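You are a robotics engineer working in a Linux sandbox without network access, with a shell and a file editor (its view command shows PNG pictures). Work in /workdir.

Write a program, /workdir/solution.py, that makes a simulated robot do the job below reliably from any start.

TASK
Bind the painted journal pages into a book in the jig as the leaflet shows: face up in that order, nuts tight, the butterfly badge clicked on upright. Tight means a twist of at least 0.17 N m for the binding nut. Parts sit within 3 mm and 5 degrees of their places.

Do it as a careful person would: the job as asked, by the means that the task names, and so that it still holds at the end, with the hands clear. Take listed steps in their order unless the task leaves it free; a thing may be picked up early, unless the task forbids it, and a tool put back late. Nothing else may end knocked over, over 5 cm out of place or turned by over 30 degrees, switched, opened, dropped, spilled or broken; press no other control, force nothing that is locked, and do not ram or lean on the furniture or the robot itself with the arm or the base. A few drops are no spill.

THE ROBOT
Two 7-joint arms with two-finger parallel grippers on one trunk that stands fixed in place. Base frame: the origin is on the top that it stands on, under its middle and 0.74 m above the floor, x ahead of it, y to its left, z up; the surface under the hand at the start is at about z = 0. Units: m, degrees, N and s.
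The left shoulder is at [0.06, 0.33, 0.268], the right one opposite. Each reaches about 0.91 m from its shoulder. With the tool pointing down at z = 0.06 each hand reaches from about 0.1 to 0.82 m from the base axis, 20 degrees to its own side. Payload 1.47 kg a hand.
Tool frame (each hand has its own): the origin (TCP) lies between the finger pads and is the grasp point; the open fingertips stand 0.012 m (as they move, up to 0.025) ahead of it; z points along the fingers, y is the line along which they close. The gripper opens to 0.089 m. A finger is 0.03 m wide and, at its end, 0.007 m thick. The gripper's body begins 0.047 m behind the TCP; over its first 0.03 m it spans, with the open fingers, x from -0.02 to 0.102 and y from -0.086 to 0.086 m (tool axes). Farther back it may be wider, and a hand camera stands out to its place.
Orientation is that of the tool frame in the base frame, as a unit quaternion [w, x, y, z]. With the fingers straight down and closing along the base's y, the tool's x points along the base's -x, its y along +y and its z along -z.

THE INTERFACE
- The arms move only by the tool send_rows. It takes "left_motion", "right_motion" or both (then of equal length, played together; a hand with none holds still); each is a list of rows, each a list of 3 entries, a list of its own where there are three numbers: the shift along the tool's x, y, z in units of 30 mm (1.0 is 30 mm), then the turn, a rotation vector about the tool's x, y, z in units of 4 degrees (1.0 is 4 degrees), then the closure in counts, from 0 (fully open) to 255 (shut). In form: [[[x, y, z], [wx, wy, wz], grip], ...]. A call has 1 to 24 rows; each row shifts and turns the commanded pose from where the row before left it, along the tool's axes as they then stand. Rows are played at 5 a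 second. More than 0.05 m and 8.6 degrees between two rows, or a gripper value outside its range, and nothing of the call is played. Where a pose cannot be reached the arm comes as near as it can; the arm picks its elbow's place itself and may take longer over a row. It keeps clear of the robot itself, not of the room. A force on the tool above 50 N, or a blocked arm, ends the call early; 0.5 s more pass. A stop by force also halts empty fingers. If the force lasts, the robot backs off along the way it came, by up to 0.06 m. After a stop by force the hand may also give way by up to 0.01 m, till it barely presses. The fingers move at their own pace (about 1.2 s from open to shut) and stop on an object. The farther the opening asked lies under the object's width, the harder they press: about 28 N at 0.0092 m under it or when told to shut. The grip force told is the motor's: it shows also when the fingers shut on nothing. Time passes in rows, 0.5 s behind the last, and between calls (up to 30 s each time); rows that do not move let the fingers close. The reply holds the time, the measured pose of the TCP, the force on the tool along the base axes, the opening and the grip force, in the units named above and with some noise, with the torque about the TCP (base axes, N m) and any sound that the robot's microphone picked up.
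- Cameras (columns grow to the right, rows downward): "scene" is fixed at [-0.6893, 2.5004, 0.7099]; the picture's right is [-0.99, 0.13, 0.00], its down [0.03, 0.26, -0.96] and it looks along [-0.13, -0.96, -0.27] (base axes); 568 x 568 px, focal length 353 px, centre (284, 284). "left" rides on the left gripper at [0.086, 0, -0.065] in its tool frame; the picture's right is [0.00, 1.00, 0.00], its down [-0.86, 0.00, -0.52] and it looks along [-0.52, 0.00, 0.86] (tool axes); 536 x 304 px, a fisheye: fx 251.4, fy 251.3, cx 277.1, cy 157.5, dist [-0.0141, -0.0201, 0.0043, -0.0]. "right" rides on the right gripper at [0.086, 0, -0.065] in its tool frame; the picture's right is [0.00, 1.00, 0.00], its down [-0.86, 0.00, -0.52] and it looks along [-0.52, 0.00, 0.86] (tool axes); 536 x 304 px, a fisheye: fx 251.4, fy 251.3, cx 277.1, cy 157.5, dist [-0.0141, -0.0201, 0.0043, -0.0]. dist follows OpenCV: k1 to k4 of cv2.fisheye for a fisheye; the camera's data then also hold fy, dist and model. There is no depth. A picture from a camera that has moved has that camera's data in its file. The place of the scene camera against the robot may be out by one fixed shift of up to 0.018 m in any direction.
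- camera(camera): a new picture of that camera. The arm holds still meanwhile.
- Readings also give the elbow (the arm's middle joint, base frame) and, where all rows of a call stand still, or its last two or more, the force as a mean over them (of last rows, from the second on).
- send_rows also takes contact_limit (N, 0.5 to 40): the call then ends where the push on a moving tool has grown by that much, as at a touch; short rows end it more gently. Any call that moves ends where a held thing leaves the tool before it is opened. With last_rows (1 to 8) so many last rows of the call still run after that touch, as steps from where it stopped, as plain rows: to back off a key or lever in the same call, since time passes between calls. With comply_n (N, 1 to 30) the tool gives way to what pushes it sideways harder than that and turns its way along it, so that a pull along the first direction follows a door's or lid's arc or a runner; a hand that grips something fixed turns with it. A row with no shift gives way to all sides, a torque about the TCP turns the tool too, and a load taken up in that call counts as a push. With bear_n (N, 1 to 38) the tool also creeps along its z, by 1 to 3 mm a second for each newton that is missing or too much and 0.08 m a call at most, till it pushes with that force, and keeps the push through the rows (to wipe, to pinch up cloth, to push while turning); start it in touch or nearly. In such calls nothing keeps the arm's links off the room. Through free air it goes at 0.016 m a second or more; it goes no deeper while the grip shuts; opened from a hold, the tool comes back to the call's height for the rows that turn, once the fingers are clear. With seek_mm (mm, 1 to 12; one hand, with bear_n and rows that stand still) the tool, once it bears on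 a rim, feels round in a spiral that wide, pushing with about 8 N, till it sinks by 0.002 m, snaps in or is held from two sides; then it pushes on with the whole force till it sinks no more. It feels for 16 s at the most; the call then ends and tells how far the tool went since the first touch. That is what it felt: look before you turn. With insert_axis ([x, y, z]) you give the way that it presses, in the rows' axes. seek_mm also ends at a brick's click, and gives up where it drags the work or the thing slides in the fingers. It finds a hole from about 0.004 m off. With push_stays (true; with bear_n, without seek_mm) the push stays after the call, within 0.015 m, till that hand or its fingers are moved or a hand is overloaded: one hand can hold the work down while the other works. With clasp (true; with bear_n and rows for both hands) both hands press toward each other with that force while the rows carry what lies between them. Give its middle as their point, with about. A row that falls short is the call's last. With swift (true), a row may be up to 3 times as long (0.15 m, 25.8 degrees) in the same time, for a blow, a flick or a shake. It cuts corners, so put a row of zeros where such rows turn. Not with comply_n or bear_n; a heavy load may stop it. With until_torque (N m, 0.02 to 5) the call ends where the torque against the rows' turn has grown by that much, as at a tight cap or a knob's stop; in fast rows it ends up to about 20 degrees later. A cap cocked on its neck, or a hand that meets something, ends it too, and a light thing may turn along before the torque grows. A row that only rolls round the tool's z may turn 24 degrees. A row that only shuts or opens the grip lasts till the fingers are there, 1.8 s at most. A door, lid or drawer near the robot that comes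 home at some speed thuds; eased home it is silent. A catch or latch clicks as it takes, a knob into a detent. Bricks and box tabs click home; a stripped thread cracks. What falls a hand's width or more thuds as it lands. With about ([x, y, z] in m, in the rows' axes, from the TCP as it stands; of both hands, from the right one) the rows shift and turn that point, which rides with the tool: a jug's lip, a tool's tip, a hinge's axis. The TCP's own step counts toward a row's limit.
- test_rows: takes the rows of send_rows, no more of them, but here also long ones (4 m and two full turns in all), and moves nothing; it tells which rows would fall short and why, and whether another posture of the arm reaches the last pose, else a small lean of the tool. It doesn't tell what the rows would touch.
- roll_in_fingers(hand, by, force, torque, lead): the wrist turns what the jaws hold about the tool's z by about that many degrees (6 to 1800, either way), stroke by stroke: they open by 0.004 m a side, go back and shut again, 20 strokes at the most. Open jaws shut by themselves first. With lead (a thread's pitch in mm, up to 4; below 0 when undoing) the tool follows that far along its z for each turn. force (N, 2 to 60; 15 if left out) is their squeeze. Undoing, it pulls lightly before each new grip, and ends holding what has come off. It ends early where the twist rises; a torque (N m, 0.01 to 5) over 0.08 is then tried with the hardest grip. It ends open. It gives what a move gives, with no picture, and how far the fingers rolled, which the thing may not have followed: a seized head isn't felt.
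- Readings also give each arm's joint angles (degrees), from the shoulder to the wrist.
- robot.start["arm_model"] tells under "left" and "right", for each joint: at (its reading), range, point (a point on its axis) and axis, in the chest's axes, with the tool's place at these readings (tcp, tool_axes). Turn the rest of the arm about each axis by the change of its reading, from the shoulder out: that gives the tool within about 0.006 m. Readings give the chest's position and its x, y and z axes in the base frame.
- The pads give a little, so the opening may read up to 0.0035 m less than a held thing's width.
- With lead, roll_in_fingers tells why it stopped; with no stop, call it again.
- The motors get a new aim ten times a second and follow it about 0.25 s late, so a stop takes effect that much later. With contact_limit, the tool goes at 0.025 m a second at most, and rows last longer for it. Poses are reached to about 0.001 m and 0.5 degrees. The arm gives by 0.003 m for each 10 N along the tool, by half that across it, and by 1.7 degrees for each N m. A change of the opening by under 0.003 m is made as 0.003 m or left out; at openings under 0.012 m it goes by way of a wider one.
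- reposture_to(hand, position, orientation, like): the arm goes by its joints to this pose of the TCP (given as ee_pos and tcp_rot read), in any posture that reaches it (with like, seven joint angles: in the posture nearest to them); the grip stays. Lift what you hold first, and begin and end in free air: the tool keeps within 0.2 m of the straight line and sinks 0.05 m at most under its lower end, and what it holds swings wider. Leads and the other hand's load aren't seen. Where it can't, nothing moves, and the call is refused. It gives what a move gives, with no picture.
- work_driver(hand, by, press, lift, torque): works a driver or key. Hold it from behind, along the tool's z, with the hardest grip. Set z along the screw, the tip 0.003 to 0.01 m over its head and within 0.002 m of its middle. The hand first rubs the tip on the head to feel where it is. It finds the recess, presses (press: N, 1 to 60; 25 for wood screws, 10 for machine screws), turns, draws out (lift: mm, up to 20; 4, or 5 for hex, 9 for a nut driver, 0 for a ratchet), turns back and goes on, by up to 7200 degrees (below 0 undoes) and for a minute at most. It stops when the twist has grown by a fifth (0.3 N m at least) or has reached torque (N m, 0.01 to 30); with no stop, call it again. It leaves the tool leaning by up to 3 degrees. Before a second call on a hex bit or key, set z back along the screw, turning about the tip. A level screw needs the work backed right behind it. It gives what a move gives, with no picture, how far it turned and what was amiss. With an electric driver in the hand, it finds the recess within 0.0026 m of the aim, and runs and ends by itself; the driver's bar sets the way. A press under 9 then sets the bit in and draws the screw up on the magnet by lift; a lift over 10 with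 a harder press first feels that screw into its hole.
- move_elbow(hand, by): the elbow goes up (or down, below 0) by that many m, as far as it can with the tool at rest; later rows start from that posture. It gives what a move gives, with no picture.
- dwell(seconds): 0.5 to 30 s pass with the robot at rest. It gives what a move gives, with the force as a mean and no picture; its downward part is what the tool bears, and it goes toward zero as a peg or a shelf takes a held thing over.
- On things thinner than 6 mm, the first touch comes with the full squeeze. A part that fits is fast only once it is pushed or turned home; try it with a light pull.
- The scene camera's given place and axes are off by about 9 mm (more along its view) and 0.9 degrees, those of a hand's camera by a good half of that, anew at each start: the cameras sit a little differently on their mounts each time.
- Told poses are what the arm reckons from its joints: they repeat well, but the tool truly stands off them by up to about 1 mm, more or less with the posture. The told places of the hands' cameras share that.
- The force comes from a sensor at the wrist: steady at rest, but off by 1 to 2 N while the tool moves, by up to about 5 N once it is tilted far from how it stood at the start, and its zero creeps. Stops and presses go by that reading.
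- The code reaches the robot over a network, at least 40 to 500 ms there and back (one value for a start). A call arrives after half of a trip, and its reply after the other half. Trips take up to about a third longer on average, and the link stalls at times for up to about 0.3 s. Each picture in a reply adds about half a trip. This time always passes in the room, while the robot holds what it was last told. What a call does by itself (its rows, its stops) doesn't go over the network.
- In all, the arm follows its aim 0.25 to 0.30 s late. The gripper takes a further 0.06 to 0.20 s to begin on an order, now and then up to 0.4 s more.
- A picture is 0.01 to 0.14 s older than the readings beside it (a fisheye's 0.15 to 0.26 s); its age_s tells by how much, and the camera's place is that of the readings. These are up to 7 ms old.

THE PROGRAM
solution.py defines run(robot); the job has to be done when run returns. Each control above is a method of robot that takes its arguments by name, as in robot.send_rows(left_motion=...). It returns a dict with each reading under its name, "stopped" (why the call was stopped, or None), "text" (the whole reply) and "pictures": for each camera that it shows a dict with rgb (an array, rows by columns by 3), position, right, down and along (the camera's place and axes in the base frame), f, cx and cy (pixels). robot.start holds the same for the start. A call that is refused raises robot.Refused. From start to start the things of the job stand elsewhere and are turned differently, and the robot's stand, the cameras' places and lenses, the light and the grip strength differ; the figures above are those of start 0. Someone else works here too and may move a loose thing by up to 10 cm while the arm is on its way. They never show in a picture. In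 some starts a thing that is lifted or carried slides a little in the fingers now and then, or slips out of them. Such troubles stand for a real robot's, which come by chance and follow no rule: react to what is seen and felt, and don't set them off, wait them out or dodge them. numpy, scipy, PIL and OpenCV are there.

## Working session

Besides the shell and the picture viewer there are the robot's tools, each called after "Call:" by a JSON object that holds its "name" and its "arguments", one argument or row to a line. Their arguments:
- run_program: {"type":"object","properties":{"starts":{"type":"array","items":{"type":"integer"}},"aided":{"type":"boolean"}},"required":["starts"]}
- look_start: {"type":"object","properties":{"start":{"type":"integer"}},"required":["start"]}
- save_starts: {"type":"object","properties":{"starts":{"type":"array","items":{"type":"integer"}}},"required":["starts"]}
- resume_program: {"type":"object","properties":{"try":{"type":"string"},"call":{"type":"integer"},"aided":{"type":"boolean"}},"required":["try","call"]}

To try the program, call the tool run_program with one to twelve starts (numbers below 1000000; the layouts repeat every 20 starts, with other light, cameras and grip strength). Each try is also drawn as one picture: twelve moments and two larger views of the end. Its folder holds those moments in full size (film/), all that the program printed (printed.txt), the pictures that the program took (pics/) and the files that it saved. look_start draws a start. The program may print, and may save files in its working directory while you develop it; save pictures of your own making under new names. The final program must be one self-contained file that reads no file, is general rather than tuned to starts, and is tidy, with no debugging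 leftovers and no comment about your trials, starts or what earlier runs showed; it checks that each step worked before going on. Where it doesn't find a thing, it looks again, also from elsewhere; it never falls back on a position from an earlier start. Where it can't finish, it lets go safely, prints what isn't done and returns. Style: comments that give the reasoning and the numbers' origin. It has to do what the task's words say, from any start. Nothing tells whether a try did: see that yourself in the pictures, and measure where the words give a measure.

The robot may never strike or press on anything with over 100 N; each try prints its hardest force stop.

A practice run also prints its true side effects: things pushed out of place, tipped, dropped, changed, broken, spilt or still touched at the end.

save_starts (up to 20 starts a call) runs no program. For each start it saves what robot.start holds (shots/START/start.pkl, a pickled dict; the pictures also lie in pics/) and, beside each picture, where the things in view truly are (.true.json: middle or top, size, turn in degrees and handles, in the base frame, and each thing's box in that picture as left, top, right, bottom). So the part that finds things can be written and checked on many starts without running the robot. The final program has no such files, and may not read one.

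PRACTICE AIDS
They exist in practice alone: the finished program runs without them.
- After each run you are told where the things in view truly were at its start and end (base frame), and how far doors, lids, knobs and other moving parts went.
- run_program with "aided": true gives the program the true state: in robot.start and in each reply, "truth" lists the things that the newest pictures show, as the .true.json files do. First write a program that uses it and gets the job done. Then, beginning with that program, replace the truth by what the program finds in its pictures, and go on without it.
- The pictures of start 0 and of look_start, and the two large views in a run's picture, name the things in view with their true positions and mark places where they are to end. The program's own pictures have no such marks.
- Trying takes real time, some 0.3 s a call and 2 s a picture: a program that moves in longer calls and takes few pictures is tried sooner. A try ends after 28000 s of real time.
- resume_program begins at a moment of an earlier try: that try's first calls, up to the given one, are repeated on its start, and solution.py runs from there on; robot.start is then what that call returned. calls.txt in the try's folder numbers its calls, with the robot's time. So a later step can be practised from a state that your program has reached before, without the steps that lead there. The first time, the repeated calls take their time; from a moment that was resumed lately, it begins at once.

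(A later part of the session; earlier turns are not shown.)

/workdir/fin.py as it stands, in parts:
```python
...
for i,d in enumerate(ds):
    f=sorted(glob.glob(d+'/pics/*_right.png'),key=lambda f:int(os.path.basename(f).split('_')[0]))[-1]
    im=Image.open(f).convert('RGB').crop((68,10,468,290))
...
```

View /workdir/view/m1.png

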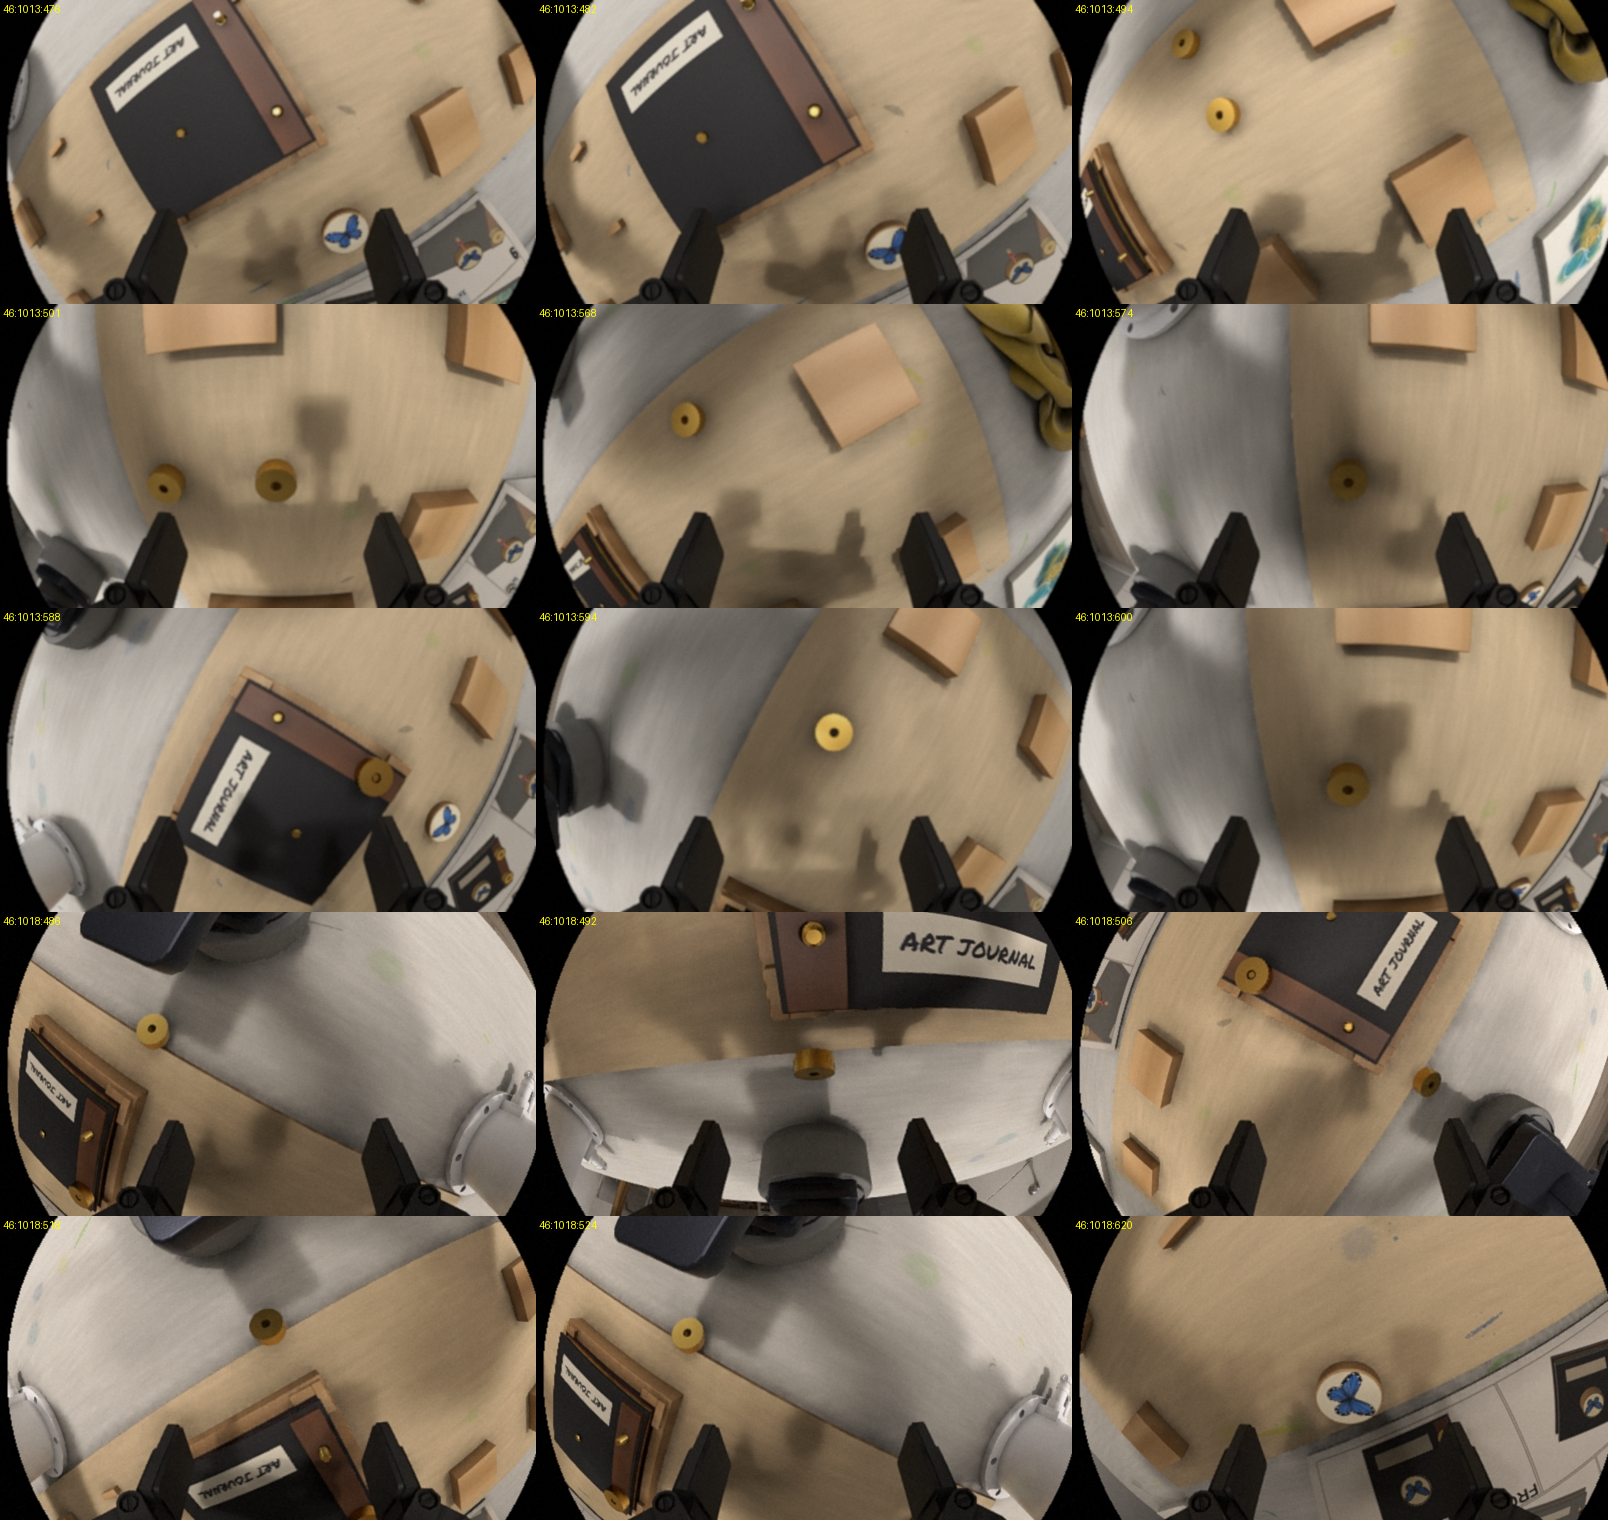

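View /workdir/view/m2.png

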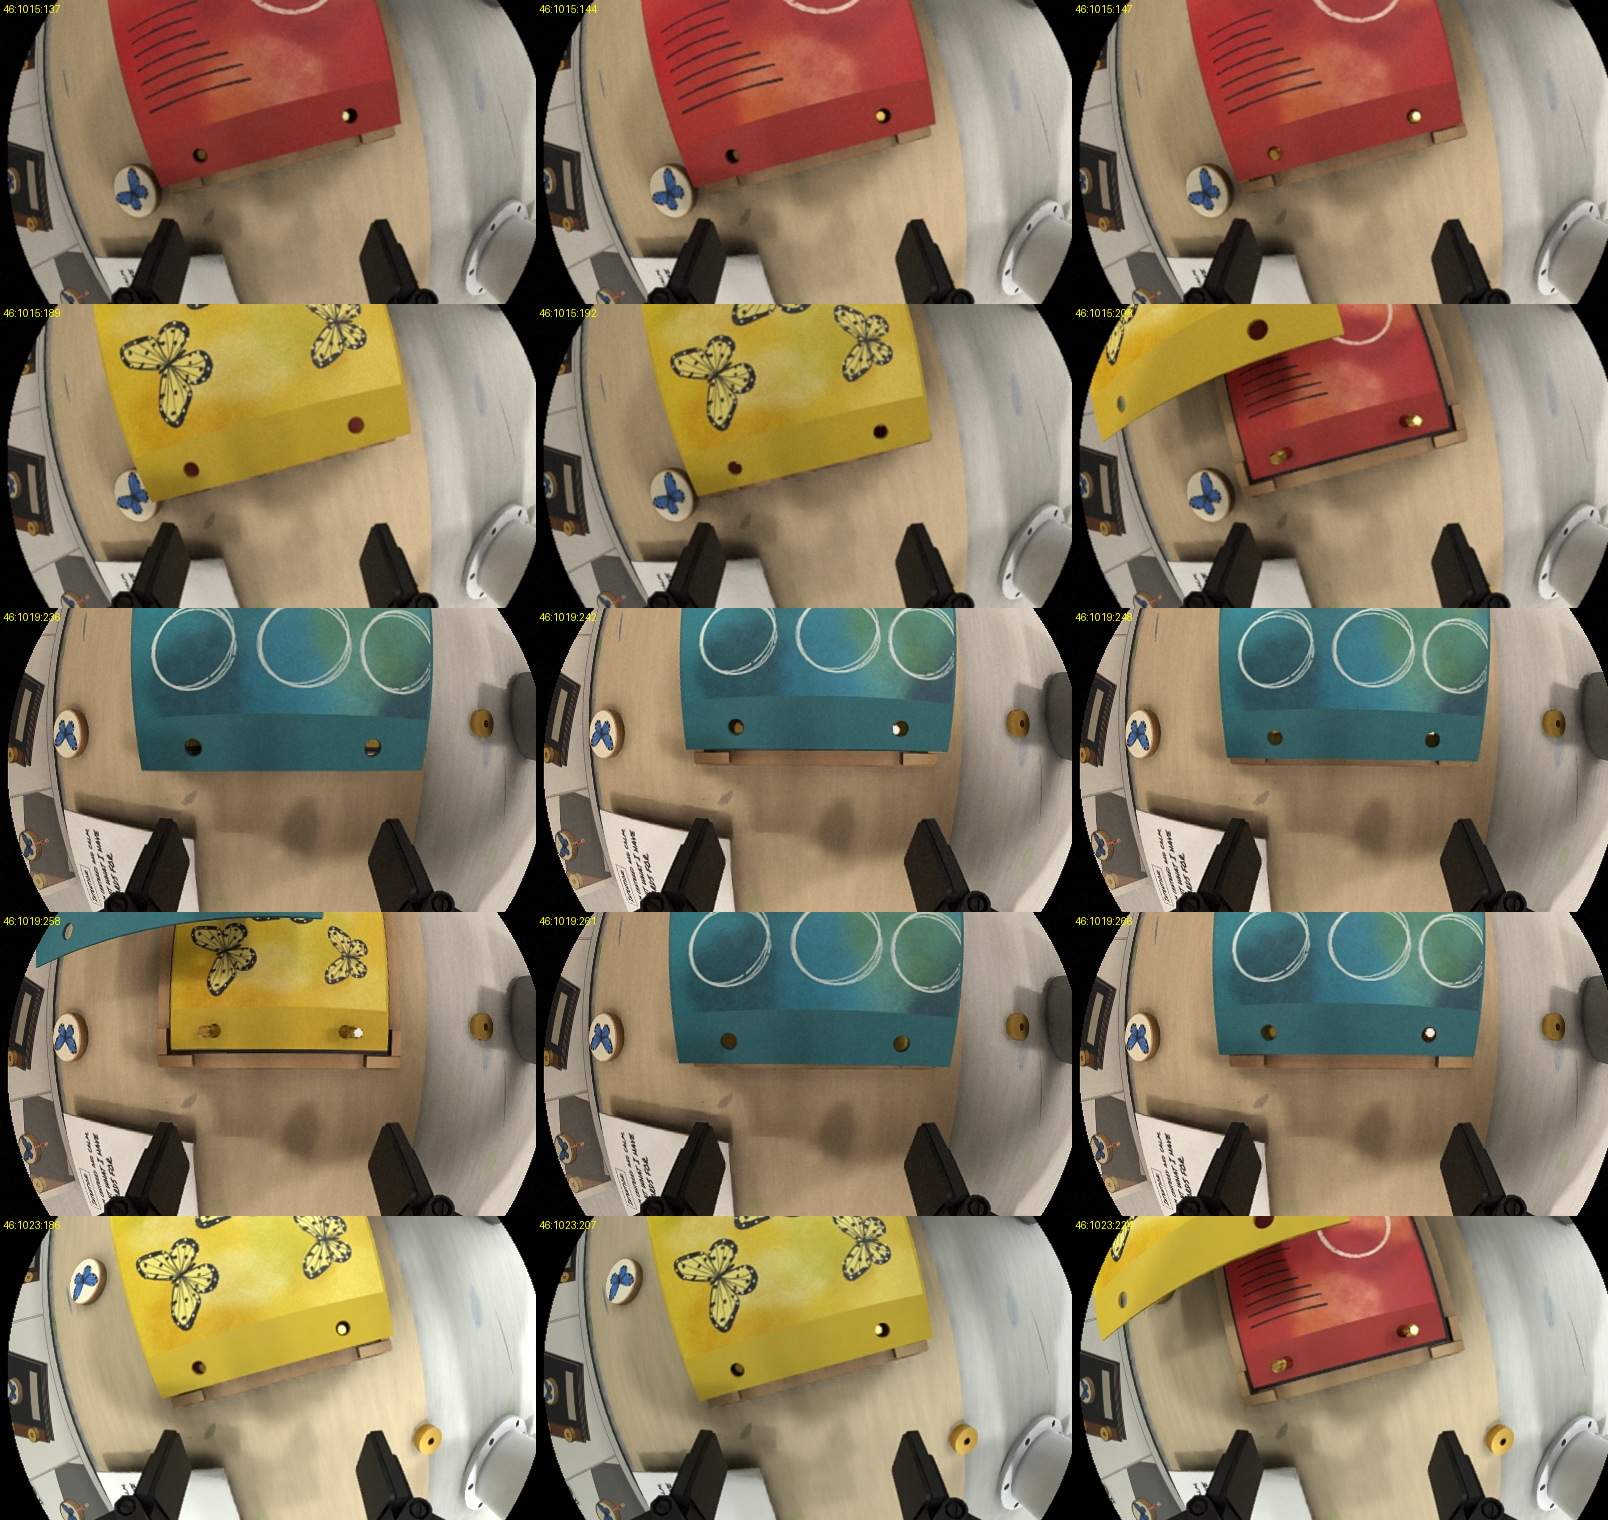

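```bash
cd /workdir && cmp solution.py solution_v46.py && echo same && grep -n -i "#.*\(trial\|earlier run\|start [0-9]\|debug\|todo\|practice\|tuned\)" solution.py; grep -n "print(" solution.py; grep -n "^import\|^from" solution.py; awk 'length>120' solution.py | wc -l; python3 -m pyflakes solution.py 2>&1 | head
```

```text
same
2179:                print(f"  {trouble}")
2196:        print(f"done: {steps.pop(0)[0]}")
2198:        print("NOT done: " + "; ".join(text for text, _ in steps))
2205:        print(trouble)
7:from contextlib import suppress
8:from dataclasses import dataclass, field
9:from functools import partial
10:from itertools import product
11:from typing import NamedTuple
13:import cv2
14:import numpy as np
15:from scipy.sparse.csgraph import shortest_path
16:from scipy.spatial.transform import Rotation
0
python3.13: No module named pyflakes
```

Call:
{"name": "run_program", "arguments": {
  "starts": [1024,1025,1026,1027,1028,1029,1030,1031,1032,1033,1034,1035],
  "aided": false
}}

```text
start 1024: the program ran to its end; ended at 1434 s after 699 calls; force stops 0; side effects: none; picture: runs/048_start1024/film.png
truly, at the start (base frame, m): red painted page middle [0.253, -0.355, 0.03], turned -86.0 degrees; yellow butterfly page middle [0.409, 0.315, 0.03], turned -93.0 degrees; teal painted page middle [0.253, 0.315, 0.03], turned -88.0 degrees; white intention page middle [0.409, 0.16, 0.03], turned -95.0 degrees; front cover middle [0.409, -0.355, 0.033], turned -87.0 degrees; spine strip middle [0.266, -0.19, 0.022], turned -90.0 degrees; binding nut middle [0.269, 0.133, 0.015], turned -150.0 degrees; binding nut middle [0.17, 0.291, 0.011], turned 131.0 degrees; butterfly badge middle [0.396, -0.051, 0.015], turned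 42.0 degrees; back cover middle [0.286, -0.02, 0.044], turned -90.0 degrees; binding leaflet middle [0.598, -0.02, 0.133], turned -90.0 degrees; binding board middle [0.331, -0.02, 0.018], turned -90.0 degrees
truly, at the end (base frame, m): red painted page middle [0.287, -0.02, 0.033], turned -90.0 degrees; yellow butterfly page middle [0.287, -0.02, 0.036], turned -90.0 degrees; front cover middle [0.286, -0.02, 0.045], turned -90.0 degrees; spine strip middle [0.287, 0.033, 0.047], turned -90.0 degrees; binding nut middle [0.251, 0.033, 0.055], turned -173.0 degrees; binding nut middle [0.323, 0.033, 0.055], turned 120.0 degrees; butterfly badge middle [0.301, -0.03, 0.05], turned -89.0 degrees; yellow brush cloth middle [0.311, 0.527, 0.021], its own corners [[0.232, 0.443, 0.004], [0.315, 0.508, 0.001], [0.359, 0.613, 0.001], [0.201, 0.515, 0.001]], 23% lying open; small blue canvas middle [0.591, -0.53, 0.009], turned -86.0 degrees; small green canvas middle [0.591, 0.47, 0.009], turned -176.0 degrees
done: find the jig and the parts
  the right hand did not get where it was sent: stopped in row 3 (right hand): the held thing left the tool; the commanded pose is now the measured one
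  there is no way to get a finger under the red page
  there is no way to get a finger under the red page
done: lay the red page on the posts
done: lay the yellow page on the posts
done: lay the teal page on the posts
done: lay the white page on the posts
done: lay the front cover on the posts
done: lay the spine strip on the posts
  the right hand does not hold the nut
done: tighten the far nut
  the right hand does not hold the nut
done: tighten the near nut
done: click the badge on

start 1025: the program ran to its end; ended at 1059 s after 534 calls; force stops 0; side effects: none; picture: runs/048_start1025/film.png
truly, at the start (base frame, m): red painted page middle [0.203, -0.355, 0.03], turned -86.0 degrees; yellow butterfly page middle [0.359, 0.315, 0.03], turned -93.0 degrees; teal painted page middle [0.203, 0.315, 0.03], turned -88.0 degrees; white intention page middle [0.359, 0.16, 0.03], turned -95.0 degrees; front cover middle [0.359, -0.355, 0.033], turned -87.0 degrees; spine strip middle [0.216, -0.19, 0.022], turned -90.0 degrees; binding nut middle [0.14, 0.131, 0.015], turned 73.0 degrees; binding nut middle [0.235, 0.074, 0.015], turned 38.0 degrees; butterfly badge middle [0.384, -0.07, 0.015], turned -57.0 degrees; back cover middle [0.236, -0.02, 0.044], turned -90.0 degrees; binding leaflet middle [0.548, -0.02, 0.133], turned -90.0 degrees; binding board middle [0.281, -0.02, 0.018], turned -90.0 degrees; small blue canvas middle [0.541, -0.53, 0.009], turned -86.0 degrees
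truly, at the end (base frame, m): red painted page middle [0.236, -0.02, 0.033], turned -90.0 degrees; yellow butterfly page middle [0.236, -0.019, 0.036], turned -90.0 degrees; teal painted page middle [0.236, -0.019, 0.038], turned -90.0 degrees; front cover middle [0.237, -0.019, 0.045], turned -90.0 degrees; spine strip middle [0.237, 0.033, 0.047], turned -90.0 degrees; binding nut middle [0.2, 0.033, 0.055], turned 57.0 degrees; binding nut middle [0.272, 0.033, 0.055], turned 27.0 degrees; butterfly badge middle [0.252, -0.029, 0.05], turned -90.0 degrees; yellow brush cloth middle [0.261, 0.527, 0.021], its own corners [[0.182, 0.443, 0.004], [0.266, 0.508, 0.001], [0.309, 0.613, 0.001], [0.151, 0.515, 0.001]], 23% lying open; small blue canvas middle [0.541, -0.53, 0.009], turned -86.0 degrees; small green canvas middle [0.541, 0.47, 0.009], turned -176.0 degrees
done: find the jig and the parts
done: lay the red page on the posts
done: lay the yellow page on the posts
done: lay the teal page on the posts
done: lay the white page on the posts
done: lay the front cover on the posts
done: lay the spine strip on the posts
done: tighten the far nut
done: tighten the near nut
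done: click the badge on

start 1026: the program ran to its end; ended at 1104 s after 561 calls; force stops 0; side effects: none; picture: runs/048_start1026/film.png
truly, at the start (base frame, m): red painted page middle [0.253, -0.455, 0.03], turned -86.0 degrees; yellow butterfly page middle [0.409, 0.215, 0.03], turned -93.0 degrees; teal painted page middle [0.253, 0.215, 0.03], turned -88.0 degrees; white intention page middle [0.409, 0.06, 0.03], turned -95.0 degrees; front cover middle [0.409, -0.455, 0.033], turned -87.0 degrees; spine strip middle [0.266, -0.29, 0.022], turned -90.0 degrees; binding nut middle [0.134, -0.08, 0.006], turned -128.0 degrees; binding nut middle [0.165, 0.216, 0.01], turned 20.0 degrees; butterfly badge middle [0.409, -0.218, 0.015], turned -51.0 degrees; binding leaflet middle [0.602, -0.104, 0.133], turned -90.0 degrees; back cover middle [0.286, -0.12, 0.044], turned -90.0 degrees; binding board middle [0.331, -0.12, 0.018], turned -90.0 degrees; small blue canvas middle [0.591, -0.63, 0.009], turned -86.0 degrees
truly, at the end (base frame, m): red painted page middle [0.287, -0.119, 0.033], turned -90.0 degrees; yellow butterfly page middle [0.287, -0.119, 0.036], turned -90.0 degrees; teal painted page middle [0.286, -0.12, 0.038], turned -90.0 degrees; white intention page middle [0.286, -0.119, 0.041], turned -90.0 degrees; front cover middle [0.287, -0.119, 0.045], turned -90.0 degrees; spine strip middle [0.287, -0.066, 0.047], turned -90.0 degrees; binding nut middle [0.322, -0.067, 0.055], turned -140.0 degrees; binding nut middle [0.25, -0.067, 0.055], turned 3.0 degrees; butterfly badge middle [0.302, -0.129, 0.05], turned -90.0 degrees; yellow brush cloth middle [0.311, 0.427, 0.021], its own corners [[0.232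, 0.343, 0.004], [0.316, 0.408, 0.001], [0.359, 0.513, 0.001], [0.201, 0.415, 0.001]], 23% lying open; small blue canvas middle [0.591, -0.63, 0.009], turned -86.0 degrees
done: find the jig and the parts
done: lay the red page on the posts
done: lay the yellow page on the posts
done: lay the teal page on the posts
done: lay the white page on the posts
done: lay the front cover on the posts
done: lay the spine strip on the posts
done: tighten the far nut
done: tighten the near nut
done: click the badge on

start 1027: the program ran to its end; ended at 1035 s after 532 calls; force stops 0; side effects: none; picture: runs/048_start1027/film.png
truly, at the start (base frame, m): red painted page middle [0.203, -0.455, 0.03], turned -86.0 degrees; yellow butterfly page middle [0.359, 0.215, 0.03], turned -93.0 degrees; teal painted page middle [0.203, 0.215, 0.03], turned -88.0 degrees; white intention page middle [0.359, 0.06, 0.03], turned -95.0 degrees; front cover middle [0.359, -0.455, 0.033], turned -87.0 degrees; spine strip middle [0.216, -0.29, 0.022], turned -90.0 degrees; binding nut middle [0.23, 0.121, 0.015], turned -14.0 degrees; binding nut middle [0.231, 0.08, 0.015], turned 90.0 degrees; butterfly badge middle [0.378, -0.094, 0.015], turned -46.0 degrees; back cover middle [0.236, -0.12, 0.044], turned -90.0 degrees; binding board middle [0.281, -0.12, 0.018], turned -90.0 degrees; binding leaflet middle [0.548, -0.12, 0.133], turned -90.0 degrees; small blue canvas middle [0.541, -0.63, 0.009], turned -86.0 degrees
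truly, at the end (base frame, m): red painted page middle [0.236, -0.119, 0.033], turned -90.0 degrees; yellow butterfly page middle [0.236, -0.119, 0.036], turned -90.0 degrees; teal painted page middle [0.236, -0.119, 0.038], turned -90.0 degrees; front cover middle [0.236, -0.119, 0.045], turned -90.0 degrees; spine strip middle [0.237, -0.067, 0.047], turned -90.0 degrees; binding nut middle [0.201, -0.067, 0.055], turned -33.0 degrees; binding nut middle [0.273, -0.067, 0.055], turned 76.0 degrees; butterfly badge middle [0.251, -0.129, 0.05], turned -91.0 degrees; yellow brush cloth middle [0.261, 0.427, 0.021], its own corners [[0.182, 0.343, 0.004], [0.266, 0.408, 0.001], [0.309, 0.513, 0.001], [0.151, 0.415, 0.001]], 23% lying open; small blue canvas middle [0.541, -0.63, 0.009], turned -86.0 degrees; small green canvas middle [0.541, 0.37, 0.009], turned -176.0 degrees
done: find the jig and the parts
done: lay the red page on the posts
done: lay the yellow page on the posts
done: lay the teal page on the posts
done: lay the white page on the posts
done: lay the front cover on the posts
done: lay the spine strip on the posts
done: tighten the far nut
done: tighten the near nut
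done: click the badge on

start 1028: the program ran to its end; ended at 1157 s after 573 calls; force stops 0; side effects: none; picture: runs/048_start1028/film.png
truly, at the start (base frame, m): red painted page middle [0.253, -0.355, 0.03], turned -86.0 degrees; yellow butterfly page middle [0.409, 0.315, 0.03], turned -93.0 degrees; teal painted page middle [0.253, 0.315, 0.03], turned -88.0 degrees; white intention page middle [0.409, 0.16, 0.03], turned -95.0 degrees; front cover middle [0.409, -0.355, 0.033], turned -87.0 degrees; spine strip middle [0.266, -0.19, 0.022], turned -90.0 degrees; binding nut middle [0.117, 0.008, 0.006], turned -76.0 degrees; binding nut middle [0.169, 0.286, 0.011], turned -119.0 degrees; butterfly badge middle [0.391, 0.004, 0.015], turned 179.0 degrees; back cover middle [0.286, -0.02, 0.044], turned -90.0 degrees; binding board middle [0.331, -0.02, 0.018], turned -90.0 degrees; binding leaflet middle [0.601, -0.048, 0.133], turned -90.0 degrees
truly, at the end (base frame, m): red painted page middle [0.286, -0.019, 0.033], turned -90.0 degrees; yellow butterfly page middle [0.286, -0.019, 0.036], turned -90.0 degrees; front cover middle [0.286, -0.019, 0.045], turned -90.0 degrees; spine strip middle [0.286, 0.034, 0.047], turned -90.0 degrees; binding nut middle [0.322, 0.033, 0.055], turned -89.0 degrees; binding nut middle [0.25, 0.033, 0.055], turned 138.0 degrees; butterfly badge middle [0.301, -0.029, 0.05], turned -90.0 degrees; yellow brush cloth middle [0.311, 0.527, 0.021], its own corners [[0.232, 0.443, 0.004], [0.315, 0.508, 0.001], [0.359, 0.613, 0.001], [0.201, 0.515, 0.001]], 23% lying open; small blue canvas middle [0.591, -0.53, 0.009], turned -86.0 degrees; small green canvas middle [0.591, 0.47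, 0.009], turned -176.0 degrees
done: find the jig and the parts
done: lay the red page on the posts
done: lay the yellow page on the posts
done: lay the teal page on the posts
done: lay the white page on the posts
done: lay the front cover on the posts
done: lay the spine strip on the posts
done: tighten the far nut
done: tighten the near nut
done: click the badge on

start 1029: the program ran to its end; ended at 1397 s after 675 calls; force stops 0; side effects: none; picture: runs/048_start1029/film.png
truly, at the start (base frame, m): red painted page middle [0.203, -0.405, 0.03], turned -86.0 degrees; yellow butterfly page middle [0.359, 0.265, 0.03], turned -93.0 degrees; teal painted page middle [0.203, 0.265, 0.03], turned -88.0 degrees; white intention page middle [0.359, 0.11, 0.03], turned -95.0 degrees; front cover middle [0.359, -0.405, 0.033], turned -87.0 degrees; spine strip middle [0.216, -0.24, 0.022], turned -90.0 degrees; binding nut middle [0.036, 0.146, 0.006], turned 134.0 degrees; binding nut middle [0.234, 0.078, 0.015], turned 41.0 degrees; butterfly badge middle [0.336, -0.197, 0.015], turned -119.0 degrees; back cover middle [0.236, -0.07, 0.044], turned -90.0 degrees; binding leaflet middle [0.548, -0.07, 0.133], turned -90.0 degrees; binding board middle [0.281, -0.07, 0.018], turned -90.0 degrees; small blue canvas middle [0.541, -0.58, 0.009], turned -86.0 degrees
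truly, at the end (base frame, m): red painted page middle [0.237, -0.07, 0.033], turned -90.0 degrees; yellow butterfly page middle [0.236, -0.069, 0.036], turned -90.0 degrees; teal painted page middle [0.237, -0.069, 0.038], turned -90.0 degrees; front cover middle [0.237, -0.069, 0.045], turned -90.0 degrees; spine strip middle [0.236, -0.018, 0.047], turned -90.0 degrees; binding nut middle [0.201, -0.017, 0.055], turned 124.0 degrees; binding nut middle [0.273, -0.017, 0.055], turned 28.0 degrees; butterfly badge middle [0.252, -0.079, 0.05], turned -90.0 degrees; yellow brush cloth middle [0.261, 0.477, 0.021], its own corners [[0.182, 0.393, 0.004], [0.266, 0.458, 0.001], [0.309, 0.563, 0.001], [0.151, 0.465, 0.001]], 23% lying open; small blue canvas middle [0.541, -0.58, 0.009], turned -86.0 degrees; small green canvas middle [0.541, 0.42, 0.009], turned -176.0 degrees
done: find the jig and the parts
done: lay the red page on the posts
done: lay the yellow page on the posts
done: lay the teal page on the posts
done: lay the white page on the posts
done: lay the front cover on the posts
done: lay the spine strip on the posts
done: tighten the far nut
done: tighten the near nut
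done: click the badge on

start 1030: the program ran to its end; ended at 1075 s after 565 calls; force stops 0; side effects: none; picture: runs/048_start1030/film.png
truly, at the start (base frame, m): red painted page middle [0.253, -0.455, 0.03], turned -86.0 degrees; yellow butterfly page middle [0.409, 0.215, 0.03], turned -93.0 degrees; teal painted page middle [0.253, 0.215, 0.03], turned -88.0 degrees; white intention page middle [0.409, 0.06, 0.03], turned -95.0 degrees; front cover middle [0.409, -0.455, 0.033], turned -87.0 degrees; spine strip middle [0.266, -0.29, 0.022], turned -90.0 degrees; binding nut middle [0.181, 0.023, 0.015], turned -132.0 degrees; binding nut middle [0.113, 0.161, 0.006], turned -113.0 degrees; butterfly badge middle [0.412, -0.248, 0.015], turned 20.0 degrees; binding leaflet middle [0.598, -0.12, 0.133], turned -90.0 degrees; binding board middle [0.331, -0.12, 0.018], turned -90.0 degrees; back cover middle [0.286, -0.12, 0.044], turned -90.0 degrees; small blue canvas middle [0.591, -0.63, 0.009], turned -86.0 degrees
truly, at the end (base frame, m): red painted page middle [0.286, -0.12, 0.033], turned -90.0 degrees; yellow butterfly page middle [0.287, -0.12, 0.036], turned -90.0 degrees; teal painted page middle [0.287, -0.12, 0.038], turned -90.0 degrees; front cover middle [0.287, -0.12, 0.045], turned -90.0 degrees; spine strip middle [0.286, -0.067, 0.047], turned 90.0 degrees; binding nut middle [0.323, -0.067, 0.055], turned -148.0 degrees; binding nut middle [0.251, -0.067, 0.055], turned -132.0 degrees; butterfly badge middle [0.302, -0.13, 0.05], turned -90.0 degrees; yellow brush cloth middle [0.311, 0.427, 0.021], its own corners [[0.232, 0.343, 0.004], [0.316, 0.408, 0.001], [0.359, 0.513, 0.001], [0.201,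 0.415, 0.001]], 23% lying open; small blue canvas middle [0.591, -0.63, 0.009], turned -86.0 degrees
done: find the jig and the parts
done: lay the red page on the posts
done: lay the yellow page on the posts
done: lay the teal page on the posts
done: lay the white page on the posts
done: lay the front cover on the posts
  the right hand did not get where it was sent: stopped in row 9 (right hand): the held thing left the tool; the commanded pose is now the measured one
done: lay the spine strip on the posts
done: tighten the far nut
done: tighten the near nut
done: click the badge on

start 1031: the program ran to its end; ended at 1028 s after 559 calls; force stops 0; side effects: none; picture: runs/048_start1031/film.png
truly, at the start (base frame, m): red painted page middle [0.253, -0.405, 0.03], turned -86.0 degrees; yellow butterfly page middle [0.409, 0.265, 0.03], turned -93.0 degrees; teal painted page middle [0.253, 0.265, 0.03], turned -88.0 degrees; white intention page middle [0.409, 0.11, 0.03], turned -95.0 degrees; front cover middle [0.409, -0.405, 0.033], turned -87.0 degrees; spine strip middle [0.266, -0.24, 0.022], turned -90.0 degrees; binding nut middle [0.193, -0.038, 0.015], turned 96.0 degrees; binding nut middle [0.192, -0.127, 0.015], turned 96.0 degrees; butterfly badge middle [0.421, -0.054, 0.015], turned -57.0 degrees; small blue canvas middle [0.591, -0.58, 0.009], turned -86.0 degrees; binding leaflet middle [0.6, -0.078, 0.133], turned -89.0 degrees; back cover middle [0.286, -0.07, 0.044], turned -90.0 degrees; binding board middle [0.331, -0.07, 0.018], turned -90.0 degrees
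truly, at the end (base frame, m): red painted page middle [0.287, -0.069, 0.033], turned -90.0 degrees; yellow butterfly page middle [0.287, -0.069, 0.036], turned -90.0 degrees; teal painted page middle [0.287, -0.069, 0.038], turned -90.0 degrees; front cover middle [0.287, -0.07, 0.045], turned -90.0 degrees; spine strip middle [0.286, -0.017, 0.047], turned -90.0 degrees; binding nut middle [0.251, -0.017, 0.055], turned 78.0 degrees; binding nut middle [0.323, -0.017, 0.055], turned 82.0 degrees; butterfly badge middle [0.302, -0.08, 0.05], turned -89.0 degrees; yellow brush cloth middle [0.311, 0.477, 0.021], its own corners [[0.232, 0.393, 0.004], [0.315, 0.458, 0.001], [0.359, 0.563, 0.001], [0.201, 0.465, 0.001]], 23% lying open; small blue canvas middle [0.591, -0.58, 0.009], turned -86.0 degrees
done: find the jig and the parts
done: lay the red page on the posts
done: lay the yellow page on the posts
done: lay the teal page on the posts
done: lay the white page on the posts
done: lay the front cover on the posts
done: lay the spine strip on the posts
done: tighten the far nut
done: tighten the near nut
done: click the badge on

start 1032: the program ran to its end; ended at 1566 s after 1014 calls; force stops 0; side effects: none; picture: runs/048_start1032/film.png
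truly, at the start (base frame, m): red painted page middle [0.253, -0.355, 0.03], turned -86.0 degrees; yellow butterfly page middle [0.409, 0.315, 0.03], turned -93.0 degrees; teal painted page middle [0.253, 0.315, 0.03], turned -88.0 degrees; white intention page middle [0.409, 0.16, 0.03], turned -95.0 degrees; front cover middle [0.409, -0.355, 0.033], turned -87.0 degrees; spine strip middle [0.266, -0.19, 0.022], turned -90.0 degrees; binding nut middle [0.215, 0.154, 0.015], turned -41.0 degrees; binding nut middle [0.105, 0.234, 0.006], turned 154.0 degrees; butterfly badge middle [0.436, -0.169, 0.015], turned 162.0 degrees; back cover middle [0.286, -0.02, 0.044], turned -90.0 degrees; binding leaflet middle [0.598, -0.02, 0.133], turned -90.0 degrees; binding board middle [0.331, -0.02, 0.018], turned -90.0 degrees
truly, at the end (base frame, m): front cover middle [0.287, -0.019, 0.045], turned -90.0 degrees; spine strip middle [0.287, 0.034, 0.047], turned -90.0 degrees; binding nut middle [0.323, 0.033, 0.055], turned -57.0 degrees; binding nut middle [0.251, 0.033, 0.055], turned -93.0 degrees; butterfly badge middle [0.302, -0.029, 0.05], turned -89.0 degrees; yellow brush cloth middle [0.311, 0.527, 0.021], its own corners [[0.232, 0.443, 0.004], [0.315, 0.508, 0.001], [0.359, 0.613, 0.001], [0.201, 0.515, 0.001]], 23% lying open; small blue canvas middle [0.591, -0.53, 0.009], turned -86.0 degrees; small green canvas middle [0.591, 0.47, 0.009], turned -176.0 degrees
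done: find the jig and the parts
done: lay the red page on the posts
done: lay the yellow page on the posts
done: lay the teal page on the posts
done: lay the white page on the posts
done: lay the front cover on the posts
done: lay the spine strip on the posts
done: tighten the far nut
  the left hand did not get where it was sent: stopped in row 1 (left hand): the held thing left the tool; the commanded pose is now the measured one
  no nut is to be seen
  no nut is to be seen
  no nut is to be seen
  no nut is to be seen
  no nut is to be seen
done: tighten the near nut
  the badge no longer shows where it was
done: click the badge on

start 1033: the program ran to its end; ended at 1159 s after 555 calls; force stops 0; side effects: none; picture: runs/048_start1033/film.png
truly, at the start (base frame, m): red painted page middle [0.253, -0.405, 0.03], turned -86.0 degrees; yellow butterfly page middle [0.409, 0.265, 0.03], turned -93.0 degrees; teal painted page middle [0.253, 0.265, 0.03], turned -88.0 degrees; white intention page middle [0.409, 0.11, 0.03], turned -95.0 degrees; front cover middle [0.409, -0.405, 0.033], turned -87.0 degrees; spine strip middle [0.266, -0.24, 0.022], turned -90.0 degrees; binding nut middle [0.212, 0.149, 0.015], turned -74.0 degrees; binding nut middle [0.282, 0.156, 0.015], turned -111.0 degrees; butterfly badge middle [0.44, -0.017, 0.015], turned 101.0 degrees; back cover middle [0.286, -0.07, 0.044], turned -90.0 degrees; binding leaflet middle [0.598, -0.07, 0.133], turned -90.0 degrees; binding board middle [0.331, -0.07, 0.018], turned -90.0 degrees; small blue canvas middle [0.591, -0.58, 0.009], turned -86.0 degrees
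truly, at the end (base frame, m): front cover middle [0.287, -0.07, 0.045], turned -90.0 degrees; spine strip middle [0.287, -0.017, 0.047], turned -90.0 degrees; binding nut middle [0.322, -0.017, 0.055], turned -84.0 degrees; binding nut middle [0.25, -0.017, 0.055], turned -125.0 degrees; butterfly badge middle [0.302, -0.08, 0.05], turned -91.0 degrees; yellow brush cloth middle [0.311, 0.477, 0.021], its own corners [[0.232, 0.393, 0.004], [0.316, 0.458, 0.001], [0.359, 0.563, 0.001], [0.201, 0.465, 0.001]], 23% lying open; small blue canvas middle [0.591, -0.58, 0.009], turned -86.0 degrees
done: find the jig and the parts
done: lay the red page on the posts
done: lay the yellow page on the posts
done: lay the teal page on the posts
done: lay the white page on the posts
done: lay the front cover on the posts
done: lay the spine strip on the posts
done: tighten the far nut
done: tighten the near nut
done: click the badge on

start 1034: the program ran to its end; ended at 1252 s after 564 calls; force stops 0; side effects: none; picture: runs/048_start1034/film.png
truly, at the start (base frame, m): red painted page middle [0.203, -0.405, 0.03], turned -86.0 degrees; yellow butterfly page middle [0.359, 0.265, 0.03], turned -93.0 degrees; teal painted page middle [0.203, 0.265, 0.03], turned -88.0 degrees; white intention page middle [0.359, 0.11, 0.03], turned -95.0 degrees; front cover middle [0.359, -0.405, 0.033], turned -87.0 degrees; spine strip middle [0.216, -0.24, 0.022], turned -90.0 degrees; binding nut middle [0.128, 0.015, 0.015], turned -135.0 degrees; binding nut middle [0.155, 0.185, 0.015], turned 62.0 degrees; butterfly badge middle [0.337, -0.178, 0.015], turned -92.0 degrees; binding leaflet middle [0.548, -0.07, 0.133], turned -90.0 degrees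; binding board middle [0.281, -0.07, 0.018], turned -90.0 degrees; back cover middle [0.236, -0.07, 0.044], turned -90.0 degrees; small blue canvas middle [0.541, -0.58, 0.009], turned -86.0 degrees
truly, at the end (base frame, m): red painted page middle [0.237, -0.069, 0.033], turned -90.0 degrees; yellow butterfly page middle [0.237, -0.069, 0.036], turned -90.0 degrees; teal painted page middle [0.236, -0.069, 0.038], turned -90.0 degrees; white intention page middle [0.236, -0.07, 0.041], turned -90.0 degrees; front cover middle [0.236, -0.069, 0.045], turned -90.0 degrees; spine strip middle [0.236, -0.016, 0.047], turned -90.0 degrees; binding nut middle [0.272, -0.017, 0.055], turned -150.0 degrees; binding nut middle [0.2, -0.017, 0.055], turned 45.0 degrees; butterfly badge middle [0.251, -0.079, 0.05], turned -91.0 degrees; yellow brush cloth middle [0.261, 0.477, 0.021], its own corners [[0.182, 0.393, 0.004], [0.266, 0.458, 0.001], [0.309, 0.563, 0.001], [0.151, 0.465, 0.001]], 23% lying open; small blue canvas middle [0.541, -0.58, 0.009], turned -86.0 degrees; small green canvas middle [0.541, 0.42, 0.009], turned -176.0 degrees
done: find the jig and the parts
done: lay the red page on the posts
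done: lay the yellow page on the posts
done: lay the teal page on the posts
done: lay the white page on the posts
done: lay the front cover on the posts
done: lay the spine strip on the posts
done: tighten the far nut
done: tighten the near nut
done: click the badge on

start 1035: the program ran to its end; ended at 1307 s after 647 calls; force stops 0; side effects: none; picture: runs/048_start1035/film.png
truly, at the start (base frame, m): red painted page middle [0.253, -0.255, 0.03], turned -86.0 degrees; yellow butterfly page middle [0.409, 0.415, 0.03], turned -93.0 degrees; teal painted page middle [0.253, 0.415, 0.03], turned -88.0 degrees; white intention page middle [0.409, 0.26, 0.03], turned -95.0 degrees; front cover middle [0.409, -0.255, 0.033], turned -87.0 degrees; spine strip middle [0.266, -0.09, 0.022], turned -90.0 degrees; binding nut middle [0.204, 0.301, 0.015], turned -176.0 degrees; binding nut middle [0.132, -0.017, 0.006], turned -177.0 degrees; butterfly badge middle [0.399, 0.148, 0.015], turned -142.0 degrees; binding leaflet middle [0.6, 0.085, 0.133], turned -90.0 degrees; back cover middle [0.286, 0.08, 0.044], turned -90.0 degrees; binding board middle [0.331, 0.08, 0.018], turned -90.0 degrees; small green canvas middle [0.591, 0.57, 0.009], turned -176.0 degrees; yellow brush cloth middle [0.311, 0.627, 0.021], its own corners [[0.232, 0.543, 0.004], [0.316, 0.608, 0.001], [0.359, 0.713, 0.001], [0.201, 0.615, 0.001]], 23% lying open
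truly, at the end (base frame, m): front cover middle [0.287, 0.081, 0.045], turned -90.0 degrees; spine strip middle [0.286, 0.134, 0.047], turned -90.0 degrees; binding nut middle [0.25, 0.133, 0.055], turned 168.0 degrees; binding nut middle [0.322, 0.133, 0.055], turned 172.0 degrees; butterfly badge middle [0.302, 0.071, 0.05], turned -91.0 degrees; yellow brush cloth middle [0.311, 0.627, 0.021], its own corners [[0.232, 0.543, 0.004], [0.316, 0.608, 0.001], [0.359, 0.713, 0.001], [0.201, 0.615, 0.001]], 23% lying open; small green canvas middle [0.591, 0.57, 0.009], turned -176.0 degrees
done: find the jig and the parts
done: lay the red page on the posts
done: lay the yellow page on the posts
done: lay the teal page on the posts
done: lay the white page on the posts
done: lay the front cover on the posts
done: lay the spine strip on the posts
done: tighten the far nut
done: tighten the near nut
  the badge no longer shows where it was
done: click the badge on
```

```bash
cd /workdir; grep -n "^TRIES" solution.py; for s in 1030 1032; do echo == $s; ls runs/048_start$s/pics | grep png | sed 's/_left.png/L/;s/_right.png/R/;s/_scene.png/S/' | tr '\n' ' '; echo; done; sed -n 1540,1700p solution.py
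```

```text
1501:TRIES = 8
== 1030
000L 000R 000S 009L 015L 021L 027L 036R 042R 048R 054R 060R 064R 067R 071R 083L 087L 090L 094L 102L 112R 119R 133L 136L 140L 148L 161R 167R 181L 184L 187L 196L 208R 214R 228L 231L 234L 243L 255R 261R 274L 277L 280L 289L 300R 307R 320L 323L 326L 334L 346R 352R 358R 372R 379R 385R 391R 399R 412R 430R 436R 444R 456R 486R 495R 512R 518R 526R 538R 568R 574R 582R 594R 612R 
== 1032
000L 000R 000S 009L 015L 021L 027L 036R 042R 048R 054R 060R 063R 067R 070R 081L 084L 088L 091L 099L 1002R 1008R 1014R 1020R 1028R 1041R 1068R 109R 116R 130L 136L 140L 149L 161R 167R 181L 184L 187L 196L 208R 215R 228L 234L 238L 241L 250L 262R 268R 281L 284L 289L 292L 300L 312R 318R 331L 335L 339L 347L 359R 365R 373R 385R 403R 409R 417R 432R 465L 475L 491R 502L 508L 514L 519L 524L 529L 537R 543R 548R 553R 561L 571R 581L 586L 591L 596L 604R 609R 614R 619R 628L 638R 647L 652L 657L 663L 671R 676R 681R 686R 694L 705R 714L 719L 724L 729L 737R 742R 747R 753R 761L 771R 780L 785L 790L 796L 804R 809R 814R 819R 827L 837R 847L 852L 857L 862L 870R 875R 880R 885R 893L 900L 906L 922L 928L 936L 950R 989R 995R 
        self.bench.loose = [part for part in self.bench.loose if not (anew and part.name in names)]
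        for name in sorted(names, key=lambda name: name not in SHEETS):
            self.bench.note([part for view in views[self.left] + views[self.right]
                             for part in self.bench.detect(view, name, view.camera().p, (0.22, 0.3), anyhow)])

    def calibrate_over(self, arm, near, survey):
        """Roll the wrist over the jig to calibrate the camera, and find the posts with it."""
        arm.other.park()
        arm.lens.reset()
        centre = at_height(near.p, 0.15)
        rolls = [[Pose(centre, turn(Z, first + 90 * k) @ DOWN) for k in range(4)] for first in range(0, 360, 30)]
        if arm.begin(rolls) is None:
            raise Trouble(f"the {arm.hand} hand cannot be rolled over the jig")
        views = [arm.picture()]
        for _ in range(3):
            arm.play(arm.aim.toward(arm.aim.turned(turn(Z, 90), centre), 4))
            views.append(arm.picture())
        cover = calibrate(views, near, survey)
        if cover is None or fit_posts(views, cover) is None:
            raise Trouble(f"the {arm.hand} camera does not make out the back cover and its posts")
        self.book[arm] = cover

    def find_everything(self):
        views = self.take_survey()
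        all_views = views[self.left] + views[self.right]
        near = find_back_cover(all_views)
        if near is None:
            raise Trouble("the jig with the back cover is not to be seen")
        for arm in (self.right, self.left):
            self.calibrate_over(arm, near, views[arm])
        book = self.book[self.left]
        # The board's long edges tell its turn better than the small cover does.
        board = fit(all_views, rectangle(BOARD_HALF, BOARD_TOP), level(book.point(-JIG_ON_BOARD), BOARD_TOP, book.yaw),
                    flat_spread(0.002, 1), reaches=(5, 4, 4))[0]
        self.bench.jig = level(book.p, REST_TOP, board.yaw)
        self.bench.bound = [Part("back cover", level(book.p, REST_TOP + SHEETS["back cover"][1], book.yaw))]
        self.bench.rests = []
        self.note_survey(views, [*list(SHEETS)[1:], *SMALL_PARTS])
        for _ in range(2):   # a part that has been overlooked might be run into
            if self.bench.missing():
                self.note_survey(self.take_survey(), self.bench.missing(), anew=False)
        for part in self.bench.loose:
            self.bench.note_rests(part)
        self.choose_lookout()

    def choose_lookout(self):
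        """Put the left camera over the spine line, where it sees both posts and a sheet above them."""
        book = self.book[self.left]
        camera = at_height(book.point([0, HOLE_ACROSS]), 0.175)
        turns = [book.R @ turn(Z, yaw) @ turn(X, -lean) @ turn(Z, 90) @ DOWN
                 for yaw in (0, -15, 15) for lean in (22, 12)]
        poses = [Pose(camera - R @ CAMERA_ON_TOOL, R, FULL_OPENING) for R in turns]
        index = self.left.begin([[pose] for pose in poses], 0.1 * np.arange(len(poses)))
        if index is None:
            raise Trouble("the left camera cannot be brought over the posts")
        # The posts stand in the back cover, whose long edges give their place better than they do.
        cover, share, _ = fit([self.left.picture()], outline_of("back cover"), book, flat_spread(0.003, 1))
        if share < 0.5:
            raise Trouble("the left camera does not make out the back cover")
        self.lookout = poses[index], self.left.posture, cover

    def go_to_lookout(self):
        """Always in the same posture, so that the arm's own errors are the same as well."""
        pose, posture, _ = self.lookout
        if np.linalg.norm(self.left.aim.p - pose.p) > 1e-4 and not self.left.travel([pose], posture):
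            raise Trouble("the left camera cannot be brought over the posts")
        self.left.set_opening(FULL_OPENING)

    def arms_for(self, part):
        """The arms, the better one for a part first. The left one has to watch the sheets go on."""
        return [self.left, self.right] if part.frame.p[1] > 0.2 and part.name not in SHEETS else [self.right, self.left]

    def look_at(self, part, toward=None):
        for arm in self.arms_for(part):
            arm.other.park()
            view = arm.look_at(part.frame.p, 0.2 if part.name in SHEETS else 0.16, toward)
            if view:
                return view
        raise Trouble(f"no camera can be brought over the {part.name}")

    def look_aslant(self, part):
        """A second view that tells heights: from where the jig hides nothing, and across the strip."""
        away = turn(Z, heading(part.frame.p - self.bench.jig.p)) @ X
        return self.look_at(part, self.bench.way_out(part) if part.name == STRIP else away)

    def examine(self, part):
        """Look at a part from right above and note just how it lies; returns whether it is there.

        It is sought far enough around to be found after a move of 10 cm.
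        """
        bench = self.bench
        for _ in range(3):
            aimed, view = part.frame.p, self.look_at(part)
            seen = bench.detect(view, part.name, aimed, 0.12, anyhow=True)
            if not seen:
                return False
            nearness = 15 * (part.name == NUT)   # of two nuts, the nearer one is meant
            best = max(seen, key=lambda other: other.score - nearness * np.linalg.norm((other.frame.p - aimed)[:2]))
            part.frame = best.frame
            if np.linalg.norm((part.frame.p - aimed)[:2]) < 0.03:
                break
        if part.name in (NUT, BADGE):
            part.frame = bench.resting(part.name, part.frame.p, np.eye(3))
        part.frame, share, _ = fit([view], outline_of(part.name), part.frame, flat_spread(0.003, 2))
        if part.name == BADGE:
            part.frame = butterfly_heading(view, part.frame)
        elif part.name == NUT:
            if share < 0.7:   # its outline is not round: it may lean on an edge or stand on its rim
                frame = silhouette_pose([view, self.look_aslant(part)], NUT, level(part.middle(), part.middle()[2]))
                if frame is None and best.score <= GUESS:
                    return False
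                if frame is not None and Part(NUT, frame).tilt() > 17:   # on the board's edge it leans by over 22
                    part.frame = bench.resting(NUT, Part(NUT, frame).middle(), frame.R)
        elif share < 0.6 or np.linalg.norm(part.frame.p - bench.homes.get(part.name, part.frame).p) > 0.005:
            views = [view, self.look_aslant(part)]   # it is off its rest, and may be tilted
            if part.name == STRIP:
                frame = strip_pose(views, best.frame, (0, BOARD_TOP, STRIP_REST_TOP, bench.book_top()))
            else:
                guesses = find_sheets_anyhow(view, part.name, aimed, np.full(2, 0.12))
                guesses = strongest([(best.score, best.frame), *guesses], 0.025)
                frame = sheet_pose(views, part.name, [frame for _, frame in guesses[:4]])
            if frame is None:
                return False
            part.frame = frame
        # Nuts that were seen from afar may be misplaced, and one may have been moved to where the fingers are to go.
        bench.loose = [other for other in bench.loose if other is part or other.name != NUT
                       or np.linalg.norm((other.frame.p - part.frame.p)[:2]) > 0.06]
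        bench.note(bench.detect(view, NUT, aimed, 0.12, anyhow=part.name == NUT))
        return True

    def locate(self, name):
        """A loose part of that name, just examined. If none is where it was, the whole table is searched anew."""
        bench = self.bench
        for search in (False, True):
            if search:
                self.note_survey(self.take_survey(), [name], anyhow=True)
            for part in sorted((part for part in bench.loose if part.name == name), key=lambda part: -part.score):
                if self.examine(part):
                    return part
                bench.loose.remove(part)
        raise Trouble(f"no {name} is to be seen")

    def check_still_there(self, arm, part):
        """A last look from just above the part: someone may have moved it while the arm was on its way."""
        view = arm.picture()
        if part.name in SHEETS:
            frame, share, _ = fit([view], outline_of(part.name), part.frame, flat_spread(0.003, 1), reaches=(5, 3, 2))
            there = share > 0.2 and np.linalg.norm(frame.p - part.frame.p) < 0.008
        elif part.name == STRIP:
            there = is_brown(view, part.frame)
        else:   # a pixel is about half a millimetre here
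            there = any(np.linalg.norm(view.project(other.middle()) - view.project(part.middle())) < 12
                        for other in self.bench.detect(view, part.name, part.frame.p, 0.02, anyhow=True))
        if not there:
            raise Trouble(f"the {part.name} no longer shows where it was")

    def variety(self, count):
        """Costs that make each new attempt at a step prefer other ways than the last one did."""
        return np.random.default_rng(self.failures).uniform(0, 0.15 * min(self.failures, 3), count)

    def check_hold(self):
```

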